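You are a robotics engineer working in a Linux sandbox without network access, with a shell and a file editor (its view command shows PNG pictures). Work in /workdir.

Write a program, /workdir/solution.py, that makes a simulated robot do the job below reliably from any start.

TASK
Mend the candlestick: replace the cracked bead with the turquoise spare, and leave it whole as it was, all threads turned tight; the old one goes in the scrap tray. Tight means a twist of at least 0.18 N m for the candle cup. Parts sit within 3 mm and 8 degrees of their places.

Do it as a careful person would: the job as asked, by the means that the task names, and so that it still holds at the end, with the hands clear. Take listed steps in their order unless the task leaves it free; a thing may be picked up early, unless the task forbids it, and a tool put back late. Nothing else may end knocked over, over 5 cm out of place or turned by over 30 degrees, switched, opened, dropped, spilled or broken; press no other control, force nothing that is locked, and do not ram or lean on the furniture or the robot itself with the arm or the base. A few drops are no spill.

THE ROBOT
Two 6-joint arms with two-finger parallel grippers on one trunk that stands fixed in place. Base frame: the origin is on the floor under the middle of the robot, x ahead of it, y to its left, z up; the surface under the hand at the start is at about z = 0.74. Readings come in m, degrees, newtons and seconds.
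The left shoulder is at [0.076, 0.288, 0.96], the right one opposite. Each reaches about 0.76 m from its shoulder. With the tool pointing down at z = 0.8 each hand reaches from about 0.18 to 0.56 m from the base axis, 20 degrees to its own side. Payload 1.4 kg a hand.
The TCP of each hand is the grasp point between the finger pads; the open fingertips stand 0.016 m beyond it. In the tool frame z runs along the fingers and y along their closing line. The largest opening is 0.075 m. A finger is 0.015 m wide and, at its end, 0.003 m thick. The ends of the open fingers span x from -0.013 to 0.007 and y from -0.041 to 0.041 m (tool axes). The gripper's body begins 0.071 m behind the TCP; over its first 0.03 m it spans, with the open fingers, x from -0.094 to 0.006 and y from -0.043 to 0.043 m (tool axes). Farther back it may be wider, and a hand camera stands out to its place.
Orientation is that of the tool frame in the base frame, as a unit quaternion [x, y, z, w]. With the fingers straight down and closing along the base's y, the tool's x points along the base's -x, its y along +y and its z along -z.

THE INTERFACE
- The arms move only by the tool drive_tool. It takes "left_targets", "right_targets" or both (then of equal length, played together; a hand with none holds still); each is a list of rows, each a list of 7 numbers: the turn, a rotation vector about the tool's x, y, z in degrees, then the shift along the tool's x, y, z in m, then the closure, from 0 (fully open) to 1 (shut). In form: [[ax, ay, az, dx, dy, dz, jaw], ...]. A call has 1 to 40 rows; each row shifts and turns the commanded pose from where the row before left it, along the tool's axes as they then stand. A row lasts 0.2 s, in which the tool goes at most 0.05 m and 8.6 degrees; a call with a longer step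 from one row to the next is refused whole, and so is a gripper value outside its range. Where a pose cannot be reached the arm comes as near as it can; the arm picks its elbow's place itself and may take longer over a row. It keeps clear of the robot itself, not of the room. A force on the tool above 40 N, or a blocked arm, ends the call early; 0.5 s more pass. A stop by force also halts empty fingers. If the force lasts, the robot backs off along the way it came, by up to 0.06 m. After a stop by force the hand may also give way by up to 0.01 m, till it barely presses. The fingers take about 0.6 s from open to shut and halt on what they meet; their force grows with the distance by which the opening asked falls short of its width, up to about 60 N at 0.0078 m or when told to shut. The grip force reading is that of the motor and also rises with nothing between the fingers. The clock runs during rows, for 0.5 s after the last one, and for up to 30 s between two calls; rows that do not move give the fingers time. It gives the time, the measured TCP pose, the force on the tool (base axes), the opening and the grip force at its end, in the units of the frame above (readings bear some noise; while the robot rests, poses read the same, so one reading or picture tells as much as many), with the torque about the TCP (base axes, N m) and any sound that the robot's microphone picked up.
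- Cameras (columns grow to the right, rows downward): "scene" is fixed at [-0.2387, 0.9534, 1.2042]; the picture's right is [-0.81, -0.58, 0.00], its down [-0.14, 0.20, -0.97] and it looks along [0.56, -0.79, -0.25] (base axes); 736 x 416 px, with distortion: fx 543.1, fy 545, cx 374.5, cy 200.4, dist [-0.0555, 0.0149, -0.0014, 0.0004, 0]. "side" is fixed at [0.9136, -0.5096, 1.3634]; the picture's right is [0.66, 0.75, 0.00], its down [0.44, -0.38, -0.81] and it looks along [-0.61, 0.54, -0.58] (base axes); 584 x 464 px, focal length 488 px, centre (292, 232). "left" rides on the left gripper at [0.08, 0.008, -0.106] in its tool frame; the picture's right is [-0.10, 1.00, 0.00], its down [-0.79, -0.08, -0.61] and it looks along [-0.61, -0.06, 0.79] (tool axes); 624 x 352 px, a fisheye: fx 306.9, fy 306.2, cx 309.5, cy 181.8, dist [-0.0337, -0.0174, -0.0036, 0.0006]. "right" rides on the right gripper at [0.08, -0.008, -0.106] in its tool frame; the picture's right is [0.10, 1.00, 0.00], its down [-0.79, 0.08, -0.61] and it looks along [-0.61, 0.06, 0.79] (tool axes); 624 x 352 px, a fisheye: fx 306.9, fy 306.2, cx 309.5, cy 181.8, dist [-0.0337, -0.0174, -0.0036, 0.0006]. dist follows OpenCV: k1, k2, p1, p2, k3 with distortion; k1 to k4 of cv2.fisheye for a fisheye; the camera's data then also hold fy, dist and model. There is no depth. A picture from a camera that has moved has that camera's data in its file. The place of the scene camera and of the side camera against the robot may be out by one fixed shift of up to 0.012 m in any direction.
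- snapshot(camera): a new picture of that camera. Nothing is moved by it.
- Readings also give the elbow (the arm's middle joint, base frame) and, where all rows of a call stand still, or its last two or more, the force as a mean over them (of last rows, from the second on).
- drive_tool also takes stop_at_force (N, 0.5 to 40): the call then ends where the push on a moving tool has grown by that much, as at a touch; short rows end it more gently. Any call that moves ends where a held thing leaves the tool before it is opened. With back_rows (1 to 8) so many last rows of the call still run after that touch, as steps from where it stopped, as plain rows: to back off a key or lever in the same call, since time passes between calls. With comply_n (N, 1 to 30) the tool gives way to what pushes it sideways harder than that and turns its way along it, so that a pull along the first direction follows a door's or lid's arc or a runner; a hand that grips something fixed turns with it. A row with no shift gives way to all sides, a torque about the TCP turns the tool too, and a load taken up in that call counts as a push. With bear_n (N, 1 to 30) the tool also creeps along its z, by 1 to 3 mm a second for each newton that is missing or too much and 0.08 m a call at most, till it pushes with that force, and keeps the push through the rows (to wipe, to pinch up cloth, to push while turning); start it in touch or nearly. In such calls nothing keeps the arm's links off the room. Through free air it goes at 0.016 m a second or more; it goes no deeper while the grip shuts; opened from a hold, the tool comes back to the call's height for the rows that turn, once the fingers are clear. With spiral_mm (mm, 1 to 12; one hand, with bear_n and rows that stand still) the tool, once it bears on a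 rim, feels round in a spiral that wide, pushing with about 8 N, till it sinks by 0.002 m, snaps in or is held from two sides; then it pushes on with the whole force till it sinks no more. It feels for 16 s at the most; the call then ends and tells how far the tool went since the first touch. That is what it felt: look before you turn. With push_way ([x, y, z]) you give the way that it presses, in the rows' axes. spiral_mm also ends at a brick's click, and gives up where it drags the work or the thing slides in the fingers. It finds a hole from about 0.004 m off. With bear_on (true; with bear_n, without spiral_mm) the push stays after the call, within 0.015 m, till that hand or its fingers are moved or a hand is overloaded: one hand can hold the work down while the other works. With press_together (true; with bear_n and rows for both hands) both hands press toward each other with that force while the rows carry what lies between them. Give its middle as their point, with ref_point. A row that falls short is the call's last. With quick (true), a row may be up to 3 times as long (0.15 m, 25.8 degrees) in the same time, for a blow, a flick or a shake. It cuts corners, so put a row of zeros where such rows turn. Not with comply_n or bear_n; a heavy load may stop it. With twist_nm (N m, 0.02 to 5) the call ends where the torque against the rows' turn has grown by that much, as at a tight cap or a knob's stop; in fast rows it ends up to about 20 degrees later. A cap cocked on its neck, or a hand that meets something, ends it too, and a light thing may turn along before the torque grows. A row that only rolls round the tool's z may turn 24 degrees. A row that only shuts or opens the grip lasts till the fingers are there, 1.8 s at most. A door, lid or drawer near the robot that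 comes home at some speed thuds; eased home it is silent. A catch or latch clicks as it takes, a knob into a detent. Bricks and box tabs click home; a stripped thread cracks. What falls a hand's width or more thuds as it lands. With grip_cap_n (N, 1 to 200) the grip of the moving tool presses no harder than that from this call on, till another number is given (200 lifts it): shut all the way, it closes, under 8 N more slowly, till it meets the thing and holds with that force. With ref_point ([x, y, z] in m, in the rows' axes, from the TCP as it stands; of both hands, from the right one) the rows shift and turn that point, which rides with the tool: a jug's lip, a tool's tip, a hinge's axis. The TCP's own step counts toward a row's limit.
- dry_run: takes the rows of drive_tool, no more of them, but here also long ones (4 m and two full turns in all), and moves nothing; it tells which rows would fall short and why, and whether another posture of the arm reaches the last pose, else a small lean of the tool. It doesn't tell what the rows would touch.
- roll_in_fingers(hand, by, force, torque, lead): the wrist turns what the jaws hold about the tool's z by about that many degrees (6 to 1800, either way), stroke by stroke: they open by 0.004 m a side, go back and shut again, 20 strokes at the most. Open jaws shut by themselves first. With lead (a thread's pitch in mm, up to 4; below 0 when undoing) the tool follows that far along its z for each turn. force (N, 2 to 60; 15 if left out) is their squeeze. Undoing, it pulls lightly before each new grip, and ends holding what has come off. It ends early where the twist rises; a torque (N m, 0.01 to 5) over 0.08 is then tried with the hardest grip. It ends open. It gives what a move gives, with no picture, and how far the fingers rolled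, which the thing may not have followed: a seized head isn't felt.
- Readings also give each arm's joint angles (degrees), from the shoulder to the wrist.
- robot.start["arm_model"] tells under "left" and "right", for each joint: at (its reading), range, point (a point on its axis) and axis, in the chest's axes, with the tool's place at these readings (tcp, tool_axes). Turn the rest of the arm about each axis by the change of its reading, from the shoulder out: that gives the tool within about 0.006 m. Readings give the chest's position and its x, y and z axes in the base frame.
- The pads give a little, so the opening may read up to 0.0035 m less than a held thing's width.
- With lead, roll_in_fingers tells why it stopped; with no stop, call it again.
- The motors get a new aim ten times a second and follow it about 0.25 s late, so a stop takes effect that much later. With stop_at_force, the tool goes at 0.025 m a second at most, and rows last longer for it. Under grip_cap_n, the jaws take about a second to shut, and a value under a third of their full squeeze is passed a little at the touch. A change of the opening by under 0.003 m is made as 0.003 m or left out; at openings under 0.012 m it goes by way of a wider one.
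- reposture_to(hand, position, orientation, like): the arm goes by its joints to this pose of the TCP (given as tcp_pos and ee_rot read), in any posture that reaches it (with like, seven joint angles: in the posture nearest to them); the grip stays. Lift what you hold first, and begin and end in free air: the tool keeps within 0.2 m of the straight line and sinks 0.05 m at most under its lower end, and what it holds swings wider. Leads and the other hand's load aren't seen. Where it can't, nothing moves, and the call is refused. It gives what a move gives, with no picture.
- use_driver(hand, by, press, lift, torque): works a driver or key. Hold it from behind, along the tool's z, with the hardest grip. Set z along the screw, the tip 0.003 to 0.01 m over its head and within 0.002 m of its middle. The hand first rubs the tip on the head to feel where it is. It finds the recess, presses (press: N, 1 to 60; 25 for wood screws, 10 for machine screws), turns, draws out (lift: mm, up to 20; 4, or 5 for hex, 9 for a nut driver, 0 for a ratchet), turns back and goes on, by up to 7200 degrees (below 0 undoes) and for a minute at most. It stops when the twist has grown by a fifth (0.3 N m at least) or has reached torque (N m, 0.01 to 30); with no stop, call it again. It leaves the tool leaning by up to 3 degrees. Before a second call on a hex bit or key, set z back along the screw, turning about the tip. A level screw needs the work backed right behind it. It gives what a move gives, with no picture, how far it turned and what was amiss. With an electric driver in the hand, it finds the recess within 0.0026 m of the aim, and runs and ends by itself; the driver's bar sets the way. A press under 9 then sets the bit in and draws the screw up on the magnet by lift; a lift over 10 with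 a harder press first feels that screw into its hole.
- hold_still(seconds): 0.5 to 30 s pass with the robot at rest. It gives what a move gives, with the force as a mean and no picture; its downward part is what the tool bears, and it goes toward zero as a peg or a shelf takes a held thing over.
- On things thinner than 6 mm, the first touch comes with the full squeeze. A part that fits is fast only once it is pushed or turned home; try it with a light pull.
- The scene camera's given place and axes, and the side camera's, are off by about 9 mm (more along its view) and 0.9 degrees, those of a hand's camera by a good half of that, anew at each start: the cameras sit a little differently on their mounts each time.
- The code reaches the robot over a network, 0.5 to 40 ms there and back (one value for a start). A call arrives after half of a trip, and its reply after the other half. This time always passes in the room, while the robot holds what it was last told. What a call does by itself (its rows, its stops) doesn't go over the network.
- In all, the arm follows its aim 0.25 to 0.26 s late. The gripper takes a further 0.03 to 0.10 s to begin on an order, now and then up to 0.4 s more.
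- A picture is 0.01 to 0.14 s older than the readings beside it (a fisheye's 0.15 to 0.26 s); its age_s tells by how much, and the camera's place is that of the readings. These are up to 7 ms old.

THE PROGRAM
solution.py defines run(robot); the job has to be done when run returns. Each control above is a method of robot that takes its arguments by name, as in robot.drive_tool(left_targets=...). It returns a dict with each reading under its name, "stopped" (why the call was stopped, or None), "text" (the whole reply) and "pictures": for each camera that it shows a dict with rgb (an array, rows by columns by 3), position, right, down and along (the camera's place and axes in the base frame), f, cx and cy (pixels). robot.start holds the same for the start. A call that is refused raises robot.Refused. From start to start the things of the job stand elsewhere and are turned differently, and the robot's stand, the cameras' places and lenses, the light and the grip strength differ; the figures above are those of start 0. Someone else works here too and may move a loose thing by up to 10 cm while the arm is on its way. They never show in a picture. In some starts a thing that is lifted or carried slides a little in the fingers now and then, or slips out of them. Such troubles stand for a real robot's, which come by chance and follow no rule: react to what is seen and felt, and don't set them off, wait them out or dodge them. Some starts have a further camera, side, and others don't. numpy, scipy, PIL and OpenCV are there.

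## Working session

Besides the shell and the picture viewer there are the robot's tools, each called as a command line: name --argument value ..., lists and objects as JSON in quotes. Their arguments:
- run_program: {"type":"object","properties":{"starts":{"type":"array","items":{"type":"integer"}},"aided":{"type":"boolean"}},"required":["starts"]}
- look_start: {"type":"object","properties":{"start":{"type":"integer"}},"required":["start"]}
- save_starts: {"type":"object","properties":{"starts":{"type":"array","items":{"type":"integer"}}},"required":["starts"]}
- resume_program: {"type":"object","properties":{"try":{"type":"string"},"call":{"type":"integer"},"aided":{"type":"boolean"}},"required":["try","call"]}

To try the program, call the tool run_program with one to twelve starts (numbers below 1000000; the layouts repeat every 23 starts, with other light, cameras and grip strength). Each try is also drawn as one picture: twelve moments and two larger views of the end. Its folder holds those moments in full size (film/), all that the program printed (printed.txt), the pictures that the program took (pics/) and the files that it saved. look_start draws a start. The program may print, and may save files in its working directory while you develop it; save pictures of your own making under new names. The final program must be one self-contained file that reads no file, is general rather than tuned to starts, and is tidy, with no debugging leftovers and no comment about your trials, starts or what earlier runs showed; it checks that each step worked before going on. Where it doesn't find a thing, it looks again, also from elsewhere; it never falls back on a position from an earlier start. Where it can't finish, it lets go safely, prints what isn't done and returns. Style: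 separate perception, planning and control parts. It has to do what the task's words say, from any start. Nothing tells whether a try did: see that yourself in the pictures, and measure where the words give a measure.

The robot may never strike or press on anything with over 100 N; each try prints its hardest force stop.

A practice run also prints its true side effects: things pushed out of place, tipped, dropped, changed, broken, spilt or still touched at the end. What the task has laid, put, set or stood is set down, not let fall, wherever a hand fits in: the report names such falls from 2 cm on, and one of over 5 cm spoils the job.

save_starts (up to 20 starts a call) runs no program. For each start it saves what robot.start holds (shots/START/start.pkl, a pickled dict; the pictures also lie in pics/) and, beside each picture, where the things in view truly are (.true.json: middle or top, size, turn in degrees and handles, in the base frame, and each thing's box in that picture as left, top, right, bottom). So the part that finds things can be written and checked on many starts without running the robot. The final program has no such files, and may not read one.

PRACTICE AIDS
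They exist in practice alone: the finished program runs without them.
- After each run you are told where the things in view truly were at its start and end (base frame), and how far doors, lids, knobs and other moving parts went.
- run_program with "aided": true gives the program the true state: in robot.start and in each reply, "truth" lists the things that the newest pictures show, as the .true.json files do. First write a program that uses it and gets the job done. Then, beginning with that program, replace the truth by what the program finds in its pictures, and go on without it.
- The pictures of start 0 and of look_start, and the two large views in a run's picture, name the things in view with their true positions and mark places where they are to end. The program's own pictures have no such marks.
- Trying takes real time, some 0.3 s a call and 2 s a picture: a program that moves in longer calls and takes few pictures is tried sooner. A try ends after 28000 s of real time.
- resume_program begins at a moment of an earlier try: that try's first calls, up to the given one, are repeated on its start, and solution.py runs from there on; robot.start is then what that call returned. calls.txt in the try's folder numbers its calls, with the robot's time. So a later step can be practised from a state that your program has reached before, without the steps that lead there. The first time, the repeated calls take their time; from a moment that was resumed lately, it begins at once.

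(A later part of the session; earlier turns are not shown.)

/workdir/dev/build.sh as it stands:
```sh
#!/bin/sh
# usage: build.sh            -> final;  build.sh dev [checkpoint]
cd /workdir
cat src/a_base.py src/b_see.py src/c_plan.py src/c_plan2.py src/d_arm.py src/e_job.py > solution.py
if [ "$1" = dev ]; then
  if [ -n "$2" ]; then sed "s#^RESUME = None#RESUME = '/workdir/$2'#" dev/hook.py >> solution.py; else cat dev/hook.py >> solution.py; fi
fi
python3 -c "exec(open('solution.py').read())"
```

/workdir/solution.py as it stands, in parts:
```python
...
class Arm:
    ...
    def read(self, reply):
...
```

```bash
cd /workdir && cat src/d_arm.py; sed -n 1,330p src/e_job.py
```

```text
# ======================================================================================
# Control: one arm
# ======================================================================================

class Stopped(Trouble):
    """The robot ended a move early."""


class Arm:
    """Moves one arm in calibrated coordinates and makes up for the friction in its joints."""

    STIFFNESS = np.array([80.0, 80, 80, 10, 10, 10])    # of the joints, in N m per radian

    def __init__(self, robot, side):
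        self.robot, self.side = robot, side
        chest = frame(np.round(robot.start["chest position"], 3), np.array(robot.start["chest axes"]).T)
        self.nominal = Chain(robot.start["arm_model"][side], chest)
        self.chain = self.nominal.with_errors(Chain.USUAL)
        self.calibrated = False
        self.jaw = 0.0
        self.slack = np.zeros(6)
        self.band = DEG * np.array([0.27, 0.9, 0.55, 0.42, 0.38, 0.37])    # how far a joint trails its command
        self.sag = DEG * np.array([0, 0.18, 0.15, 0, 0, 0])                 # the middle of that dead band
        self.read(robot.start)
        self.command = self.q
        self.aim = None                     # the robot's commanded pose, where it is known
        self.lens = Picture(robot.start["pictures"][side])
        self.set_mount(inverse(self.nominal.forward(self.q)[0]) @ self.lens.pose)

    def set_mount(self, mount):
        """Take this as the camera's pose in the tool frame."""
        self.mount = mount
        hide_hand(self.lens, mount, MAX_OPENING)

    @property
    def margin(self):
        """The distance that the hand keeps from things."""
        return 0.018 if self.calibrated else 0.045

    def read(self, reply):
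        value = lambda name: reply[f"{self.side}_{name}"]
        pose = frame(value("tcp_pos"), Rotation.from_quat(value("ee_rot")).as_matrix())
        coarse = np.radians(value("joint angles"))[JOINTS]
        model, jacobian = self.nominal.forward(coarse)
        weights = 1 / np.array([0.1 * MM] * 3 + [0.05 * DEG] * 3)
        error = weights * np.r_[pose[:3, 3] - model[:3, 3], rot_log(pose[:3, :3] @ model[:3, :3].T)]
        jacobian = jacobian * weights[:, None]
        self.q = coarse + np.linalg.solve(jacobian.T @ jacobian + np.eye(6) / (0.04 * DEG) ** 2, jacobian.T @ error)
        self.opening, self.squeeze = value("grip_width"), value("gripper_force")
        self.force, self.torque = np.array(value("contact_force")), np.array(value("wrist_torque"))

    @property
    def pose(self):
        return self.chain.forward(self.q, self.slack)[0]

    @property
    def position(self):
        return self.pose[:3, 3]

    def synchronise(self):
        """Set the robot's commanded pose to where the arm stands; tells whether the robot did so."""
        self.command = np.clip(self.q - self.sag, self.nominal.limits[0] + DEG, self.nominal.limits[1] - DEG)
        self.aim = pose = self.nominal.forward(self.command)[0]
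        like = np.zeros(7)
        like[JOINTS] = np.degrees(self.command)
        try:
            self.read(self.robot.reposture_to(hand=self.side, position=pose[:3, 3].tolist(), like=like.tolist(),
                                              orientation=Rotation.from_matrix(pose[:3, :3]).as_quat().tolist()))
        except self.robot.Refused:
            return False
        return True

    def send(self, commands, **options):
        """Play commanded joint angles, one set a row; None stands for holding the present command."""
        in_step = self.aim is not None or self.synchronise()
        commands = [self.command if q is None else q for q in commands]
        commands = np.clip(commands, self.nominal.limits[0] + 0.3 * DEG, self.nominal.limits[1] - 0.3 * DEG)
        rows = []
        for q in commands:
            pose = self.nominal.forward(q)[0]
            while True:
                step = inverse(self.aim) @ pose
                turn, shift = rot_log(step[:3, :3]) / DEG, step[:3, 3]
                pieces = int(max(np.linalg.norm(turn) / 8.4, np.linalg.norm(shift) / 0.048)) + 1
                turn, shift = np.round(turn / pieces, 2), np.round(shift / pieces, 4)   # as the robot rounds
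                rows.append([*turn, *shift, self.jaw])
                self.aim = self.aim @ frame(shift, rot(turn * DEG))
                if pieces == 1:
                    break
        self.command = commands[-1]
        for first in range(0, len(rows), 40):
            reply = self.robot.drive_tool(**{f"{self.side}_targets": np.array(rows[first:first + 40]).tolist()}, **options)
            self.read(reply)
            short = 0.0
            if "out of reach" in reply["text"]:
                in_step, short = False, max(map(float, re.findall(r"short by ([\d.]+) m", reply["text"])), default=1.0)
            if reply["stopped"] or short > 8 * MM:
                self.aim = None
                raise Stopped(reply["stopped"] or "a pose is out of reach")
        if not in_step:
            self.aim = None

    def pushing(self, q, push):
        """The command at which the joints, held at q, push the tool down with this force."""
        return q - self.sag - push * self.nominal.forward(q)[1][2] / self.STIFFNESS

    def follow(self, path, learn=True):
        """Run through joint angles, leading each joint by its dead band in the way it moves."""
        path = np.array(path)
        start = self.q
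        steps = np.diff(np.vstack([start, path]), axis=0)
        lead = np.zeros_like(path)
        for k, step in enumerate(steps):
            lead[k] = np.clip((lead[k - 1] if k else 0) + step / (0.1 * DEG), -1, 1)
        commands = list(path + lead * self.band - self.sag)
        commands += [commands[-1]] * 2 + [path[-1] + 0.3 * lead[-1] * self.band - self.sag]
        self.send(commands)
        for step in list(steps[:-1]) + [steps[-1] + self.q - path[-1]]:
            self.slack = np.clip(self.slack + step / Chain.USUAL[30:], -1, 1)
        if learn:
            miss = np.clip(self.q - path[-1], -0.5 * DEG, 0.5 * DEG) * (np.abs(path[-1] - start) > 0.3 * DEG)
            self.sag = self.sag + 0.2 * miss
            self.band = np.clip(self.band - 0.2 * miss * lead[-1], 0.1 * DEG, 1.6 * DEG)

    def line(self, goal, stride=0.025, swing=6 * DEG):
        """Joint angles along the straight way from the present pose to the goal."""
        start = self.pose
        shift, turn = goal[:3, 3] - start[:3, 3], rot_log(goal[:3, :3] @ start[:3, :3].T)
        count = int(max(np.linalg.norm(shift) / stride, np.linalg.norm(turn) / swing)) + 1
        return self.trace([frame(start[:3, 3] + s * shift, rot(s * turn) @ start[:3, :3])
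                           for s in np.arange(1, count + 1) / count])

    def trace(self, poses):
        path, q, slack = [], self.q, self.slack
        for pose in poses:
            reached = self.chain.solve(pose, q, slack)
            if reached is None:
                raise Trouble(f"the {self.side} arm can't reach {np.round(pose[:3, 3], 3)}")
            slack = np.clip(slack + (reached - q) / Chain.USUAL[30:], -1, 1)
            q = reached
            path.append(q)
        return path

    def move(self, goal, stride=0.025, learn=True):
        self.follow(self.line(goal, stride), learn)

    def swing(self, point, angle, rise=0.0):
        """Turn the hand about the upright line through the point."""
        start, count = self.pose, int(abs(angle) / (7 * DEG)) + 1
        self.follow(self.trace([raised(turn_about(point, UP * angle * s) @ start, rise * s)
                                for s in np.arange(1, count + 1) / count]), learn=False)

    def nudge(self, shift):
        """Shift the tool sideways by a hair with the wrist alone, whose joints stick least."""
        q = self.q.copy()
        q[3:5] += np.linalg.solve(self.chain.forward(self.q, self.slack)[1][:2, 3:5], shift[:2])
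        self.follow([q], learn=False)

    def shoulder_way(self):
        """How far the tool goes sideways and up, for each metre up, when the shoulder alone moves it."""
        way = self.chain.forward(self.q, self.slack)[1][:3, 1]
        return way / way[2]

    def sink(self, depth):
        """Lower the tool with the shoulder alone: that keeps it on a known arc."""
        turn = np.eye(6)[1] * -depth / self.chain.forward(self.q, self.slack)[1][2, 1]
        count = int(abs(depth) / (2 * MM)) + 1
        self.follow(self.q + np.outer(np.arange(1, count + 1) / count, turn), learn=False)

    def bring_to(self, height):
        """Bring the tool to a height close by with the shoulder, asking for more as long as that sticks."""
        way, extra = np.sign(height - self.position[2]), 0.0
        for _ in range(3):
            if way * (height - self.position[2]) > 1 * MM:
                self.sink(self.position[2] - height - extra)
                extra += height - self.position[2]

    def rise(self, height, stride=0.012):
        """Raise the tool straight up or, at the end of the arm's reach, with the shoulder alone."""
        try:
            path = self.line(raised(self.pose, height), stride)
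        except Trouble:
            return self.sink(-height)
        self.follow(path, learn=False)

    def settle(self, goal, sideways=0.8 * MM, upward=1.3 * MM, tries=6):
        """Creep up to the goal."""
        for _ in range(tries):
            error = goal[:3, 3] - self.position
            lean = np.linalg.norm(rot_log(goal[:3, :3] @ self.pose[:3, :3].T))
            if np.linalg.norm(error) > 4 * MM or lean > 1.5 * DEG:
                self.move(goal, 0.012)
            elif abs(error[2]) > upward:
                self.sink(-error[2])
            elif np.linalg.norm(error[:2]) > sideways:
                self.nudge(error)
            else:
                return

    def stay(self, rows, **options):
        self.send([None] * rows, **options)

    def relax(self):
        """Stop pushing."""
        self.send([self.q - self.sag] * 2)

    def set_opening(self, opening):
        self.jaw = 1 - min(opening, MAX_OPENING) / MAX_OPENING
        self.stay(3)

    def grip(self, force):
        self.jaw = 1.0
        self.stay(4, grip_cap_n=force)

    def snapshot(self):
        """A picture from this hand's camera, placed by the calibrated model."""
        picture = Picture(self.robot.snapshot(camera=self.side)["pictures"][self.side])
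        picture.pose = self.pose @ self.mount
        hide_hand(picture, self.mount, self.opening)
        return picture


# ======================================================================================
# Control: the job
# ======================================================================================

LOOSE_GRIP, TURN_GRIP, CARRY_GRIP, HARDEST_GRIP = 1, 20, 45, 200    # newtons
PITCH, THREAD_LENGTH = 1 * MM, 6.1 * MM
TIGHT = 0.25            # N m: more than asked, since the twist is only reckoned, yet safe for the thread
BARELY_TIGHT = 0.2      # N m: enough where the foot or the fingers keep slipping sooner
PRESS = 12.0            # N: keeps the foot from spinning while the cup is forced

# Wished views of the candlestick for calibration: swing, tilt (degrees), distance back, height.
CALIBRATION_VIEWS = [(0, 15, 0.12, 0.26), (0, 12, 0.04, 0.24), (50, 12, 0.03, 0.22), (-50, 12, 0.03, 0.22),
                     (-20, 15, 0.15, 0.14), (25, 10, 0.15, 0.11), (0, 12, 0.02, 0.21)]


class Moved(Trouble):
    """A thing isn't where the present plan has it."""


class TwistGauge:
    """Smooths the wrist's readings into the twist on the cup. The first ones, of the free cup, give the friction."""

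    def __init__(self):
        self.readings, self.twists = [], [0.0]

    def add(self, reading):
        self.readings.append(reading)
        friction = np.clip(np.median(self.readings[:25]), 0.02, 0.14) if len(self.readings) > 8 else 0.08
        self.twists.append(np.sum(self.readings[-3:]) / 3 - friction)

    @property
    def peak(self):
        return max(self.twists)


class Job:
    def __init__(self, robot):
        self.robot = robot
        self.arms = [Arm(robot, side) for side in ("left", "right")]    # the first works on the candlestick
        self.arm = self.arms[0]             # the one that is in use
        self.scene = Scene()
        self.part = self.held = None        # what that arm holds, and its pose in the tool frame
        self.held_score = 0.0               # the score of the fit that gave this pose
        self.seated_gap = None              # how the gap under the tight cup reads in the pictures
        self.scrapped = self.tight = False
        self.failures = Counter()           # (part, site) -> how often that move has gone wrong

    def mend(self):
        """Do the next due step till none is left. After a mishap, find out how things stand and go on."""
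        self.survey()
        setbacks, doubtful = Counter(), None
        while not self.tight:
            part, site = self.next_move()
            try:
                if doubtful is not None:
                    self.recover(doubtful)
                    doubtful = None
                elif part in self.scene.stack and site == "rod":
                    self.tighten()
                else:
                    self.transfer(part, site)
            except Trouble as trouble:
                setbacks[re.sub(r"\d", "", str(trouble))] += 0.4 if isinstance(trouble, Moved) else 1
                if max(setbacks.values()) > 3.9 or sum(setbacks.values()) > 20:
                    raise
                print(f"Setback: {trouble}.")
                if doubtful is None and not isinstance(trouble, Moved):
                    doubtful = part
                    self.failures[part, site] += 1
        self.inspect()

    def next_move(self):
        """The part to handle next, and the site where it is to go."""
        stack = self.scene.stack
        if UPTURNED_PAN in (self.part, *self.scene.loose):
            return UPTURNED_PAN, "rim"
        if self.scrapped:
            return MENDED[min(len(stack), len(MENDED) - 1)], "rod"
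        part = self.part or (stack[-1] if CRACKED in stack else CRACKED)
        return part, "tray" if part is CRACKED else "table"

    # ---- Getting about ----

    def travel(self, goal):
        arm = self.arm
        arm.follow(plan_route(arm, self.scene, goal, hand_balls(arm.opening, self.part, self.held)))

    def view(self, target, swing=0, tilt=12, back=0.06, height=0.2):
        """Go where the camera sees the target and take a picture; None if there is no such place."""
        pose = plan_view(self.arm, self.scene, target, swing * DEG, tilt * DEG, back, height)
        if pose is None:
            return None
        self.travel(pose)
        return self.arm.snapshot()

    def rest(self):
        arm = self.arm
        yaw = np.sign(arm.chain.base[1]) * 20 * DEG
        self.travel(frame([*(arm.chain.base + heading(yaw) * 0.24)[:2], 1.02], attitude(yaw, 8 * DEG)))

    def use(self, arm):
        if arm is not self.arm:
            self.rest()
            self.arm = arm
        if not arm.calibrated:
            self.calibrate_arm()

    def sweep(self):
        """Pictures of the table all round the arm in use."""
        base = self.arm.chain.base * [1, 1, 0] + UP * self.scene.table_z
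        for radius, tilt, back in ((0.38, 3, 0.1), (0.52, 15, 0.14), (0.25, -14, 0.02)):
            for inward in (15, 45, -15):
                picture = self.view(base + heading(-np.sign(base[1]) * inward * DEG) * radius, 0, tilt, back, 0.24)
                if picture is not None:
                    yield picture

    def circle(self, place):
        """Pictures of a place on the table from several sides."""
        for swing in (0, 50, -50):
            picture = self.view(place, swing, 4, 0.06, 0.19)
            if picture is not None:
                yield picture

    def fixed_pictures(self):
        return [Picture(self.robot.snapshot(camera=name)["pictures"][name])
                for name in self.robot.start["pictures"] if name not in ("left", "right")]

    # ---- Finding things ----

    def survey(self):
        """Find the candlestick, choose and calibrate the arm for it, and find all else that the job needs."""
        scene = self.scene
        pictures = [arm.snapshot() for arm in self.arms] + self.fixed_pictures()
        fits = [find_candlestick(picture, scene.stack, TABLE_Z, 4 * DEG if picture.fisheye else 1.5 * DEG)
                for picture in pictures]
        places = [apply(fit.pose, fit.pivot) for fit in fits if fit is not None]
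        if places:
            scene.foot = np.r_[np.median(places, axis=0)[:2], TABLE_Z]
        else:
            self.search_candlestick()
        self.arms.sort(key=lambda arm: flat_distance(arm.chain.base, scene.foot))
        self.arm = self.arms[1]
        self.use(self.arms[0])
        self.map_table()
        if scene.tray is None:
            self.search_tray()
        if SPARE not in scene.loose:
            self.search(SPARE, None)

    def search_candlestick(self):
        first = self.arm
        for self.arm in self.arms if self.part is None and not first.calibrated else [first]:
            for picture in self.sweep():
                if self.part is not None:
                    hide_parts(picture, [self.part], self.arm.pose @ self.held)
                fit = find_candlestick(picture, with_rod(self.scene.stack), self.scene.table_z,
                                       (1 if self.arm.calibrated else 4) * DEG)
                if fit is not None:
                    self.scene.foot = np.r_[apply(fit.pose, fit.pivot)[:2], self.scene.table_z]
                    return
            self.rest()
        raise Trouble("the candlestick can't be found")

    def measure_mount(self):
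        """Find how the camera sits on the hand from the look of the fingers."""
        arm, results = self.arm, []
        for swing in (0, 40, -40):
            self.view(self.scene.foot + UP * 0.065, swing, 15, 0.12, 0.26)
            shots = []
            for opening in (0.025, 0.05, MAX_OPENING):
                arm.set_opening(opening)
                arm.stay(1)
                shots.append((arm.snapshot(), arm.opening))
            results.append(fit_mount(shots, arm.mount))
            if results[-1][1] > 0.5:
                break
        arm.set_mount(max(results, key=lambda result: result[1])[0])

    def calibrate_arm(self):
        """Learn the errors of the arm in use from views of the candlestick."""
        arm, scene = self.arm, self.scene
        shared_foot = scene.foot if any(other.calibrated for other in self.arms) else None
        self.measure_mount()
        for _ in range(4):
            arm.chain, sightings, misfits = arm.nominal.with_errors(Chain.USUAL), [], [np.inf]
            for wish in CALIBRATION_VIEWS:
                picture = self.view(scene.foot + UP * 0.065, *wish)
                doubt = (1.5 if sightings else 4) * DEG
                fit = picture and find_candlestick(picture, with_rod(scene.stack), scene.table_z, doubt)
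                if fit is None:
                    continue
                if len(sightings) > 1 and flat_distance(apply(fit.pose, fit.pivot), scene.foot) > 0.03:
                    arm.chain, sightings = arm.nominal.with_errors(Chain.USUAL), []     # it has been moved
                sightings.append((arm.q, arm.slack, fit._replace(pose=inverse(picture.pose) @ fit.pose)))
                arm.chain, scene.foot, misfits = calibrate(arm.chain, arm.mount, sightings, scene.foot)
                arm.calibrated = len(sightings) > 3
            if len(sightings) >= 5 and max(misfits) < 3:
                break
            arm.calibrated = False
            if not sightings:
                self.search_candlestick()
        else:
            raise Trouble(f"the {arm.side} arm couldn't be calibrated")
        if shared_foot is not None:         # bring this arm into the other's frame
            shift = (shared_foot - scene.foot) * (1 if flat_distance(shared_foot, scene.foot) < 0.06 else UP)
            arm.chain, scene.foot = arm.chain.shifted(shift), scene.foot + shift

    def map_table(self):
        """Note where the table is bare, and where the tray and the spare are if they show."""
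        arm, scene = self.arm, self.scene
        base = np.r_[arm.chain.base[:2], scene.table_z]
        pictures = [self.view(base + heading(arm.chain.bearing(scene.foot) + turn * DEG) * 0.38, 0, 2, 0.11, 0.23)
                    for turn in (-5, 25, -35, -60) * np.sign(-base[1:2])]
        pictures = [picture for picture in pictures if picture is not None]
        for picture in pictures:
            scene.note_bare(picture)
            self.note_tray(picture)
        for place in agreed_places([self.sightings(picture, SPARE) for picture in pictures], 0.58)[:1]:
            scene.loose[SPARE] = place

    def note_tray(self, picture, least=0.5):
        pose, score = find_tray(picture, self.scene.table_z)
        if score > least:
            self.scene.tray = pose
        return score > least

    def sightings(self, picture, part):
        """Fits of what may be this loose part, leaving out the things known to be something else."""
        scene = self.scene
        hide_parts(picture, with_rod(scene.stack), frame(scene.foot))
        others = [(place, 0.02) for other, place in scene.loose.items() if other is not part]
        if part is SPARE and self.scrapped:
            self.note_tray(picture)
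            others.append((scene.tray[:3, 3], 0.06))
        return [fit for fit in find_loose(picture, part, scene.table_z, 0.0 if picture.fisheye else 1.5 * DEG)
                if all(flat_distance(fit.pose[:3, 3], place) > radius for place, radius in others)]

    def search(self, part, near):
        """Look for a loose part, first round the place where it was, then all over the table."""
        part = PAN if part is UPTURNED_PAN else part    # which side is up only shows from close by
        self.arm.set_opening(MAX_OPENING)
        for arm in sorted(self.arms, key=lambda arm: arm is not self.arm):
            self.use(arm)
            examined = []
            for picture in itertools.chain([] if near is None else self.circle(near), self.sweep()):
                for fit in sorted(self.sightings(picture, part), key=lambda fit: -fit.score):
                    place = part.footing(fit.pose)
                    if all(flat_distance(place, other) > 0.03 for other in examined):
                        examined.append(place)
                        if self.examine(part, place):
                            return
        raise Trouble(f"the {part.name} can't be found")

    def examine(self, part, place):
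        """Look whether the part really is at this place and, if so, note how it lies."""
        pictures = list(self.circle(place))
        places = agreed_places([[fit for fit in self.sightings(picture, part) if flat_distance(fit.pose[:3, 3], place) < 0.06]
                                for picture in pictures], 0.5 if part.tumbles else 0.58)
        for picture in pictures:
            self.scene.note_bare(picture)
        if places:
            pose = resting_pose(pictures, part, places[0] + UP * part.height / 2) if part.tumbles else frame(places[0])
            self.scene.loose[part], self.scene.axes[part] = part.footing(pose), pose[:3, 2]
        return bool(places)

    def search_tray(self):
        if any(self.note_tray(picture, 0.4) for picture in self.fixed_pictures()):
            return
        for arm in sorted(self.arms, key=lambda arm: arm is not self.arm)[:1 if self.part else 2]:
            self.use(arm)
            if any(self.note_tray(picture) for picture in self.sweep()):
                return
        raise Trouble("the scrap tray can't be found")

    def see_candlestick(self, picture, stack=None):
        """The place of the foot as seen from close by. Raises Moved if it stands elsewhere."""
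        scene = self.scene
        parts = with_rod(stack or scene.stack)
        fit = fit_parts(picture, parts, frame(scene.foot), 8, 0.5 * DEG, 2 * MM)
        if fit.score < 0.5:
            fit = find_candlestick(picture, parts, scene.table_z, 0.7 * DEG)
        if fit is None:
            self.withdraw()
            self.search_candlestick()
            raise Moved("the candlestick wasn't in its place")
        foot = apply(fit.pose, UP * ROD_TOP) - UP * ROD_TOP
        shift = flat_distance(foot, scene.foot)
        scene.foot = np.r_[foot[:2], scene.table_z]
        if shift > 0.012:
            raise Moved("the candlestick has been moved")
        return foot

    def see_held(self, picture):
        """Check how the part sits in the fingers, and hide it in the picture."""
        arm, part = self.arm, self.part
        if arm.opening < part.height * 0.6:
            raise Trouble(f"the {part.name} has slipped out of the fingers")
        guess = arm.pose @ self.held
        fit, as_before = fit_held(picture, part, guess, arm.pose), support(picture, part, guess)
        clear_view = fit.score > 0.85 * self.held_score
        if fit.score > 0.3 and (clear_view or fit.score > as_before + 0.15):
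            rolled = angle_between(fit.pose[:3, 2], guess[:3, 2]) > 5 * DEG
            middle = apply(fit.pose, fit.pivot)
            if not (clear_view or rolled):      # a poor fit tells the part's direction, but not its distance
                middle = on_upright(picture, middle, apply(guess, fit.pivot))
            self.held = inverse(arm.pose) @ frame(middle, (fit.pose if rolled else guess)[:3, :3]) @ frame(-fit.pivot)
            self.held_score = max(fit.score, self.held_score)
        elif as_before < 0.12:
            raise Trouble(f"the {part.name} doesn't show in the fingers")
        hide_parts(picture, [part], arm.pose @ self.held)
        return picture

    def see_gap(self, picture, part):
        """How far the part stands over its seat at the top of the stack; infinite if it doesn't show there."""
        guess = frame(self.scene.foot + UP * (part.seat + (3 * MM if part is CUP else 0)))
        fit = fit_parts(picture, [part], guess, 10, 0.7 * DEG, 4 * MM, 2 * MM)
        if fit.score > 0.3:
            hide_parts(picture, [part], fit.pose)
        foot = self.see_candlestick(picture, [other for other in self.scene.stack if other is not part])
        middle = on_upright(picture, apply(fit.pose, fit.pivot), foot)
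        return middle[2] - fit.pivot[2] - foot[2] - part.seat if fit.score > 0.3 else np.inf

    # ---- Moving parts ----

    def plan(self, part, site):
        """Plan the part's next move; if there seems to be none, take a better look at the table."""
        try:
            return plan_transfer(self.arms, self.scene, part, site, self.failures[part, site])
```

```bash
cd /workdir && sed -n 331,720p src/e_job.py
```

```text
        except Trouble:
            self.arm.set_opening(MAX_OPENING)
            for picture in self.sweep():
                self.scene.note_bare(picture)
                self.note_tray(picture)
            return plan_transfer(self.arms, self.scene, part, site, self.failures[part, site])

    def transfer(self, part, site):
        """Make one move of the part toward the site."""
        scene, stops = self.scene, None
        if site == "tray" and scene.tray is None:
            self.search_tray()
        if self.part is None:
            if part not in scene.stack and part not in scene.loose:
                self.search(part, None)
            self.use(self.plan(part, site).arm)
            plan = self.plan(part, site)        # calibration may have changed the arm's reach
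            self.use(plan.arm)
            if part in scene.stack:
                self.take_off(part, plan)
            else:
                self.pick_up(part, plan)
            site = plan.leaving.site
            stops = [plan.leaving.place] if site == "table" else None
        elif site == "rod" and self.arm is not self.arms[0]:
            site = "table"
        leaving = (plan_leaving(self.arm, scene, part, self.held, site, stops)
                   or plan_leaving(self.arm, scene, part, self.held, "table"))
        if leaving is None:
            raise Trouble(f"there is no place for the {part.name}")
        if leaving.site == "rod":
            self.put_on(leaving.yaw)
        elif leaving.site == "rim":
            self.tip_over(leaving)
        else:
            self.set_down(leaving)

    def take(self, part, pose, tool):
        """Shut the fingers on the part that stands at this pose."""
        arm = self.arm
        arm.settle(tool)
        arm.grip(CARRY_GRIP)
        if abs(arm.opening - 2 * part.radius + 2.2 * MM) > 3 * MM:
            raise Trouble(f"the fingers missed the {part.name}")
        self.part, self.held, self.held_score = part, inverse(arm.pose) @ pose, 0.0
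        self.held[1, 3] = -self.held[1, 2] * part.waist

    def let_go(self):
        self.arm.relax()
        self.arm.set_opening(self.arm.opening + 0.014)
        self.part = self.held = None

    def pick_up(self, part, plan):
        arm, scene, spot = self.arm, self.scene, plan.taking
        self.travel(raised(spot_pose(part, plan.held, spot), HOVER["table"]))
        arm.set_opening(2 * part.radius + 0.012)
        for height in (0.02, 0.0):
            picture, guess = arm.snapshot(), stance(part, spot)
            fit = fit_loose(picture, part, guess, 2.5 * MM)
            tipped = part not in scene.axes and angle_between(fit.pose[:3, 2], UP) > 22 * DEG
            if fit.score < 0.38 or tipped:
                self.withdraw()
                self.search(part, scene.loose.pop(part))
                raise Moved(f"the {part.name} wasn't as expected")
            shift = apply(fit.pose, fit.pivot) - apply(guess, fit.pivot)
            scene.loose[part] = spot.place + shift
            if np.linalg.norm(shift[:2]) > 0.012:
                raise Moved(f"the {part.name} is a little way off")
            if part is PAN and is_upturned(picture, fit.pose):
                scene.loose[UPTURNED_PAN] = scene.loose.pop(PAN)
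                self.withdraw()
                raise Moved("the drip pan lies upside down")
            spot = spot._replace(place=scene.loose[part])
            arm.move(raised(spot_pose(part, plan.held, spot), height), 0.012)
        self.take(part, stance(part, spot), spot_pose(part, plan.held, spot))
        del scene.loose[part]
        scene.axes.pop(part, None)
        arm.move(raised(arm.pose, HOVER["table"]), 0.012)
        self.see_held(arm.snapshot())

    def touch_down(self, spot):
        """Lower the held part till the floor holds the hand back."""
        arm, tool = self.arm, spot_pose(self.part, self.held, spot)
        arm.move(raised(tool, 8 * MM), 0.012)
        for depth in (3, 7, 11, 15):
            arm.move(raised(tool, -depth * MM), 4 * MM, learn=False)
            if arm.position[2] > tool[2, 3] - (depth - 2) * MM:
                break

    def tip_over(self, spot):
        """Stand the held pan on its rim, and roll it on between loosened fingers till it falls on its other side."""
        arm, back = self.arm, -heading(spot.yaw)
        self.travel(raised(spot_pose(self.part, self.held, spot), HOVER[spot.site]))
        self.see_held(arm.snapshot())
        self.touch_down(spot)
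        arm.grip(LOOSE_GRIP)
        start = arm.pose
        for way, press in zip(np.linspace(0, 0.04, 11), np.linspace(3.5, 8, 11)):
            arm.send([arm.pushing(arm.line(frame(back * way) @ start)[-1], press)] * 2)
            if arm.position[2] < start[2, 3] - 8 * MM:
                break
        self.let_go()
        self.withdraw()
        self.search(PAN, spot.place + back * 0.04)

    def set_down(self, spot):
        arm, scene, part = self.arm, self.scene, self.part
        self.travel(raised(spot_pose(part, self.held, spot), HOVER[spot.site]))
        picture = self.see_held(arm.snapshot())
        if spot.site == "tray":
            expected = scene.tray[:3, 3]
            if not self.note_tray(picture, 0.35):
                scene.tray = None
                raise Moved("the tray wasn't in its place")
            if flat_distance(scene.tray[:3, 3], expected) > 0.008:
                raise Moved("the tray is a little way off")
        else:
            under = flat_distance(CELLS, spot.place) < part.radius + 0.008
            if np.nansum(clutter(picture, scene.table_z)[under]) > 0.3 * under.sum():
                scene.bare[flat_distance(CELLS, spot.place) < 0.04] = 0
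                raise Moved("something lies where the part was to go")
        self.touch_down(spot)
        scene.loose[part] = part.footing(arm.pose @ self.held)
        self.let_go()
        arm.move(raised(arm.pose, HOVER[spot.site] + 5 * MM), 0.012)
        fit = fit_loose(arm.snapshot(), part, frame(scene.loose[part]))
        if fit.score < 0.35 or (spot.site == "table" and abs(spot.lean) > 25 * DEG):
            raise Trouble(f"the {part.name} doesn't stand where it was set down")
        scene.loose[part] = apply(fit.pose, fit.pivot) - fit.pivot
        self.scrapped |= part is CRACKED and scene.in_tray(scene.loose[part])

    def reach_for(self, part, held, yaw):
        """Bring the open fingers round the topmost part on the rod; gives the part's place."""
        arm, scene = self.arm, self.scene
        clear = max(ROD_TOP - part.seat, part.height) + (0.018 if part is CUP else 0.012)
        self.travel(raised(tool_pose(held, scene.foot + UP * part.seat, yaw), clear))
        arm.set_opening(2 * part.radius + 0.016)
        for _ in range(2):
            place = self.see_candlestick(arm.snapshot()) + UP * part.seat
            arm.move(tool_pose(held, place, yaw), 0.012)
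        return place

    def take_off(self, part, plan):
        """Lift the topmost part off the rod."""
        arm, scene = self.arm, self.scene
        place = self.reach_for(part, plan.held, plan.taking.yaw)
        if part is CUP:
            self.unscrew(plan.held)
        else:
            self.take(part, frame(place), tool_pose(plan.held, place, plan.taking.yaw))
        scene.stack.pop()
        underside = (arm.pose @ self.held)[2, 3]
        arm.rise(scene.foot[2] + ROD_TOP + HOVER["rod"] - underside, 6 * MM)
        self.see_candlestick(self.see_held(arm.snapshot()))

    def miss(self, gap):
        """The shift that would bring the held part's hole to this height over the rod's tip."""
        foot = self.see_candlestick(self.see_held(self.arm.snapshot()))
        return foot + UP * (ROD_TOP + gap) - (self.arm.pose @ self.held)[:3, 3]

    def thread(self, yaw, aside):
        """Aim the held part's hole at the rod's tip, or this far aside, and dip it; tells whether it went on."""
        arm, gap, dip = self.arm, 3.5 * MM, 5.5 * MM
        shift = self.miss(gap + 3 * MM)
        arm.move(tool_pose(self.held, (arm.pose @ self.held)[:3, 3] + shift, yaw), 8 * MM)
        for _ in range(10):
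            shift = self.miss(gap)
            drift = arm.shoulder_way()[:2] * (gap + 1 * MM - shift[2])
            if abs(shift[2]) > 2 * MM:
                arm.sink(-shift[2])
            elif np.linalg.norm(shift[:2] + aside[:2] + drift) > 0.7 * MM:
                arm.nudge(shift[:2] + aside[:2] + drift)
            else:
                break
        shift[2] -= gap
        for _ in range(2):
            arm.sink(dip - shift[2])
            shift = self.miss(0.0)
            if shift[2] > 1.8 * MM and np.linalg.norm(shift[:2]) < 2.5 * MM:
                return True
        arm.sink(-0.012)
        return False

    def put_on(self, yaw):
        """Thread the held part onto the rod and lower it to its seat."""
        arm, scene, part = self.arm, self.scene, self.part
        self.travel(tool_pose(self.held, scene.foot + UP * (ROD_TOP + HOVER["rod"]), yaw))
        if not any(self.thread(yaw, heading(yaw) * aside * MM) for aside in (0, 0, 1.8, -1.8, 0)):
            raise Trouble(f"the {part.name} won't go onto the rod")
        if part is CUP:
            self.start_thread()
        else:
            start = (arm.pose @ self.held)[2, 3] - scene.foot[2]
            for height in np.linspace(start, part.seat - 1 * MM, int((start - part.seat) / 0.014) + 2)[1:]:
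                arm.move(frame(scene.foot + UP * height - (arm.pose @ self.held)[:3, 3]) @ arm.pose, 5 * MM, learn=False)
                if (arm.pose @ self.held)[2, 3] - scene.foot[2] > height + 7 * MM:
                    raise Trouble(f"the {part.name} doesn't slide down the rod")
        self.let_go()
        scene.stack.append(part)
        self.withdraw()
        if abs(self.see_gap(arm.snapshot(), part)) > (9 if part is CUP else 3.5) * MM:
            raise Trouble(f"the {part.name} isn't on its seat")

    # ---- The cup's thread ----

    def line_up(self, held, yaw):
        """Swing the open hand round the cup to this heading, ready to grip; gives the gap under the cup."""
        arm, scene = self.arm, self.scene
        arm.swing(scene.foot, yaw - tool_heading(arm.pose))
        gap = self.see_gap(arm.snapshot(), CUP)
        if not -2.5 * MM < gap < 9 * MM:
            raise Trouble("the candle cup doesn't show on the rod")
        if self.seated_gap is None:
            self.seated_gap = np.clip(gap, -1 * MM, 1 * MM)
        arm.settle(tool_pose(held, scene.foot + UP * (CUP.seat + gap), yaw), 1.2 * MM, 1.8 * MM, 3)
        return gap - self.seated_gap

    def bear_down(self, press):
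        """Grip the cup hard and press on it; gives the function that then turns it through angles counted from here."""
        arm = self.arm
        arm.grip(HARDEST_GRIP)
        start = arm.pose
        arm.send(np.linspace(arm.command, arm.pushing(arm.q, press), 4)[1:])

        def turn_to(*angles):
            path = arm.trace([turn_about(self.scene.foot, UP * angle) @ start for angle in angles])
            arm.send([arm.pushing(q, press) for q in path + path[-1:]])
        return turn_to

    def force_down(self, span, press, gauge):
        """One pressed stroke in small steps, till the cup is tight; tells whether the foot or the fingers slipped."""
        turn_to, turn, strained = self.bear_down(press), 0.0, 0
        while turn < span and gauge.peak < TIGHT and strained < 20:
            turn += (2 if gauge.peak > 0.06 else 5) * DEG
            turn_to(-turn)
            gauge.add(self.arm.torque[2])
            strained += gauge.twists[-1] > 0.12
        self.arm.relax()
        return strained >= 20

    def lift_cup(self):
        """Pull gently on the gripped cup; tells whether it came off and left the drip pan behind."""
        arm, scene = self.arm, self.scene
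        arm.grip(CARRY_GRIP)
        before, height = arm.snapshot(), arm.position[2]
        gap = np.clip(self.see_gap(before, CUP), 6 * MM, 10 * MM)
        held = inverse(arm.pose) @ frame(scene.foot + UP * (CUP.seat + gap))
        arm.bring_to(height + 6 * MM)
        if arm.position[2] > height + 2 * MM and left_behind(before, arm.snapshot(), PAN, frame(scene.foot + UP * PAN.seat)):
            self.part, self.held, self.held_score = CUP, held, 0.8
            return True
        arm.bring_to(height)
        return False

    def unscrew(self, held):
        """Turn the cup till it is free of its thread; ends holding it."""
        arm, scene = self.arm, self.scene
        low, high = stroke_ends(arm, scene, held, scene.foot + UP * CUP.seat)
        lead = PITCH * (high - low) / (2 * np.pi)
        undone = np.zeros(0)                # how far up the cup must be by now, going by each look at it
        for _ in range(int(12 * MM / lead)):
            gap = self.line_up(held, low)
            turn = high - tool_heading(arm.pose)
            if gap < 4 * MM:
                extra = 3 * min(len(undone) + 1, 3) if gap < 0.5 * MM else 0     # while the cup may still be tight
                self.bear_down(PRESS + extra)(*np.linspace(0, turn, 28)[1:])
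                arm.relax()
            else:
                arm.grip(TURN_GRIP)
                arm.swing(scene.foot, turn, lead)
            undone = np.r_[undone, gap] + lead
            if undone[-3:].max() > THREAD_LENGTH and self.lift_cup():
                return
            arm.set_opening(0.045)
        raise Trouble("the candle cup doesn't come off")

    def start_thread(self):
        """Give the cup, held on the rod's tip, its first turn."""
        arm, scene = self.arm, self.scene
        low, _ = stroke_ends(arm, scene, self.held, scene.foot + UP * (CUP.seat + 6 * MM))
        arm.swing(scene.foot, min(low - tool_heading(arm.pose), 0.0), -0.5 * MM)

    def tighten(self):
        """Screw the cup down, and force it once it is near its seat."""
        self.use(self.arms[0])
        arm, scene = self.arm, self.scene
        _, held, spot = next(grips(self.arms, scene, CUP, scene.foot + UP * CUP.seat, "rod"), [None] * 3)
        if held is None:
            raise Trouble("the hand can't reach the candle cup")
        self.reach_for(CUP, held, spot.yaw)
        low, high = stroke_ends(arm, scene, held, scene.foot + UP * CUP.seat)
        lead = PITCH * (high - low) / (2 * np.pi)
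        gauge, slips = TwistGauge(), 0
        for stroke in range(int(12 * 2 * np.pi / (high - low))):
            gap = self.line_up(held, high)
            if gauge.readings or min(gap, 7.5 * MM - stroke * lead) < lead + 0.7 * MM:
                slips += self.force_down(high - low, PRESS + 3 * min(slips, 2), gauge)
            else:
                arm.grip(TURN_GRIP)
                arm.swing(scene.foot, low - high, -lead - 0.7 * MM)
            arm.set_opening(0.045)
            if gauge.peak >= (TIGHT if slips < 3 else BARELY_TIGHT):
                break
        else:
            raise Trouble("the candle cup doesn't get tight")
        self.withdraw()
        if self.see_gap(arm.snapshot(), CUP) - self.seated_gap > 2.5 * MM:
            self.transfer(CUP, "table")
            raise Trouble("the candle cup jammed above its seat")
        print(f"The candle cup is tightened with about {gauge.peak:.2f} N m.")
        self.tight = True

    # ---- Mishaps and the end ----

    def withdraw(self):
        """Raise the hand straight up, clear of the candlestick if it is there, else of the table's things."""
        arm, scene = self.arm, self.scene
        top = max(ROD_TOP, scene.stack[-1].seat + scene.stack[-1].height + (6 * MM if CUP in scene.stack else 0))
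        lowest = arm.position[2] - FINGER_REACH - (0 if self.part is None else 0.01)
        near = flat_distance(arm.position, scene.foot) < 0.04
        height = scene.table_z + (top + 0.012 if near else HOVER["table"]) - lowest
        if height > 2 * MM:
            arm.rise(height)

    def get_clear(self):
        """Take the hand away from what it was doing, with the part if that is still in the fingers."""
        arm, scene = self.arm, self.scene
        arm.stay(4)
        if self.part is not None and arm.opening < self.part.height * 0.6:
            self.part = self.held = None
        if self.part is None:
            arm.set_opening(arm.opening + 0.012)
        elif self.part is CUP and np.linalg.norm((arm.pose @ self.held)[:3, 3] - scene.foot - UP * ROD_TOP) < 8 * MM:
            if not self.lift_cup():             # its thread has caught
                self.let_go()
                scene.stack.append(CUP)
        self.withdraw()

    def recover(self, part):
        """After a mishap with this part: set it down if it is still held, else find out where it is."""
        scene, last = self.scene, self.scene.loose.get(part, self.arm.position)
        self.get_clear()
        if self.part is not None:
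            self.transfer(self.part, "table")
            return
        below = [other for other in scene.stack if other is not part]
        if flat_distance(last, scene.foot) < 0.05 or part in scene.stack:
            self.use(self.arms[0])
            self.arm.set_opening(MAX_OPENING)
            picture = self.view(scene.foot + UP * 0.1, 0, 12, 0.04, 0.24)
            if picture is not None and self.see_gap(picture, part) < (9 if part is CUP else 4.5) * MM:
                scene.stack = below + [part]
                return
        scene.stack = below
        scene.loose.pop(part, None)
        self.search(part, np.r_[last[:2], scene.table_z])
        if part is CRACKED and scene.in_tray(scene.loose[part]):    # it fell in: try once to set it down properly
            self.scrapped = self.failures[part, "tray"] > 1

    def inspect(self):
        """Take a last look at the whole candlestick, and leave the hands clear of it."""
        picture = self.view(self.scene.foot + UP * 0.08, 0, 15, 0.1, 0.25)
        whole = picture is None or find_candlestick(picture, MENDED, self.scene.table_z, 1 * DEG) is not None
        self.rest()
        if not whole:
            raise Trouble("the candlestick doesn't look whole")

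    def give_up(self):
        """Put down what is held, take the hand away, and tell what is left to do."""
        for step in (self.get_clear, lambda: self.part and self.transfer(self.part, "table"), self.rest):
            try:
                step()
            except (Trouble, self.robot.Refused) as trouble:
                print(f"While letting go: {trouble}.")
        left = ["put the cracked bead into the scrap tray"] * (not self.scrapped)
        left += [f"fit the {part.name}" for part in MENDED if part not in self.scene.stack]
        left += ["tighten the candle cup"] * (not self.tight)
        print("Not done: " + ("; ".join(left) or "the final check") + ".")


def run(robot):
    job = Job(robot)
    try:
        job.mend()
        print("The candlestick is mended and the cracked bead is in the scrap tray.")
    except (Trouble, robot.Refused) as trouble:
        print(f"Giving up: {trouble}.")
        job.give_up()
```

```bash
cd /workdir && sh dev/build.sh && wc -l solution.py && grep -n -i -E "truth|open\(|pickle|hook|STOP_AT|RESUME|start ?[0-9]{2,}|debug|TODO|imwrite" solution.py; python3 - <<'E'
import ast,re,collections
src=open('/workdir/solution.py').read()
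t=ast.parse(src)
names=[]
for n in ast.walk(t):
    if isinstance(n,(ast.FunctionDef,ast.ClassDef)): names.append(n.name)
for n in t.body:
    if isinstance(n,ast.Assign):
        for x in ast.walk(n.targets[0]):
            if isinstance(x,ast.Name): names.append(x.id)
for a in set(re.findall(r'self\.(\w+)',src)): names.append(a)
print([n for n in sorted(set(names)) if len(re.findall(r'\b'+n+r'\b',src))<2])
print(max(map(len,src.splitlines())))
print([m.start() for m in re.finditer(r'\n{4,}',src)])
E
diff src/c_plan2.py /tmp/c2_orig.py && grep -c BER src/c_plan2.py
```

```text
2022 solution.py
['run', 'squeeze']
126
[37835]
0
```

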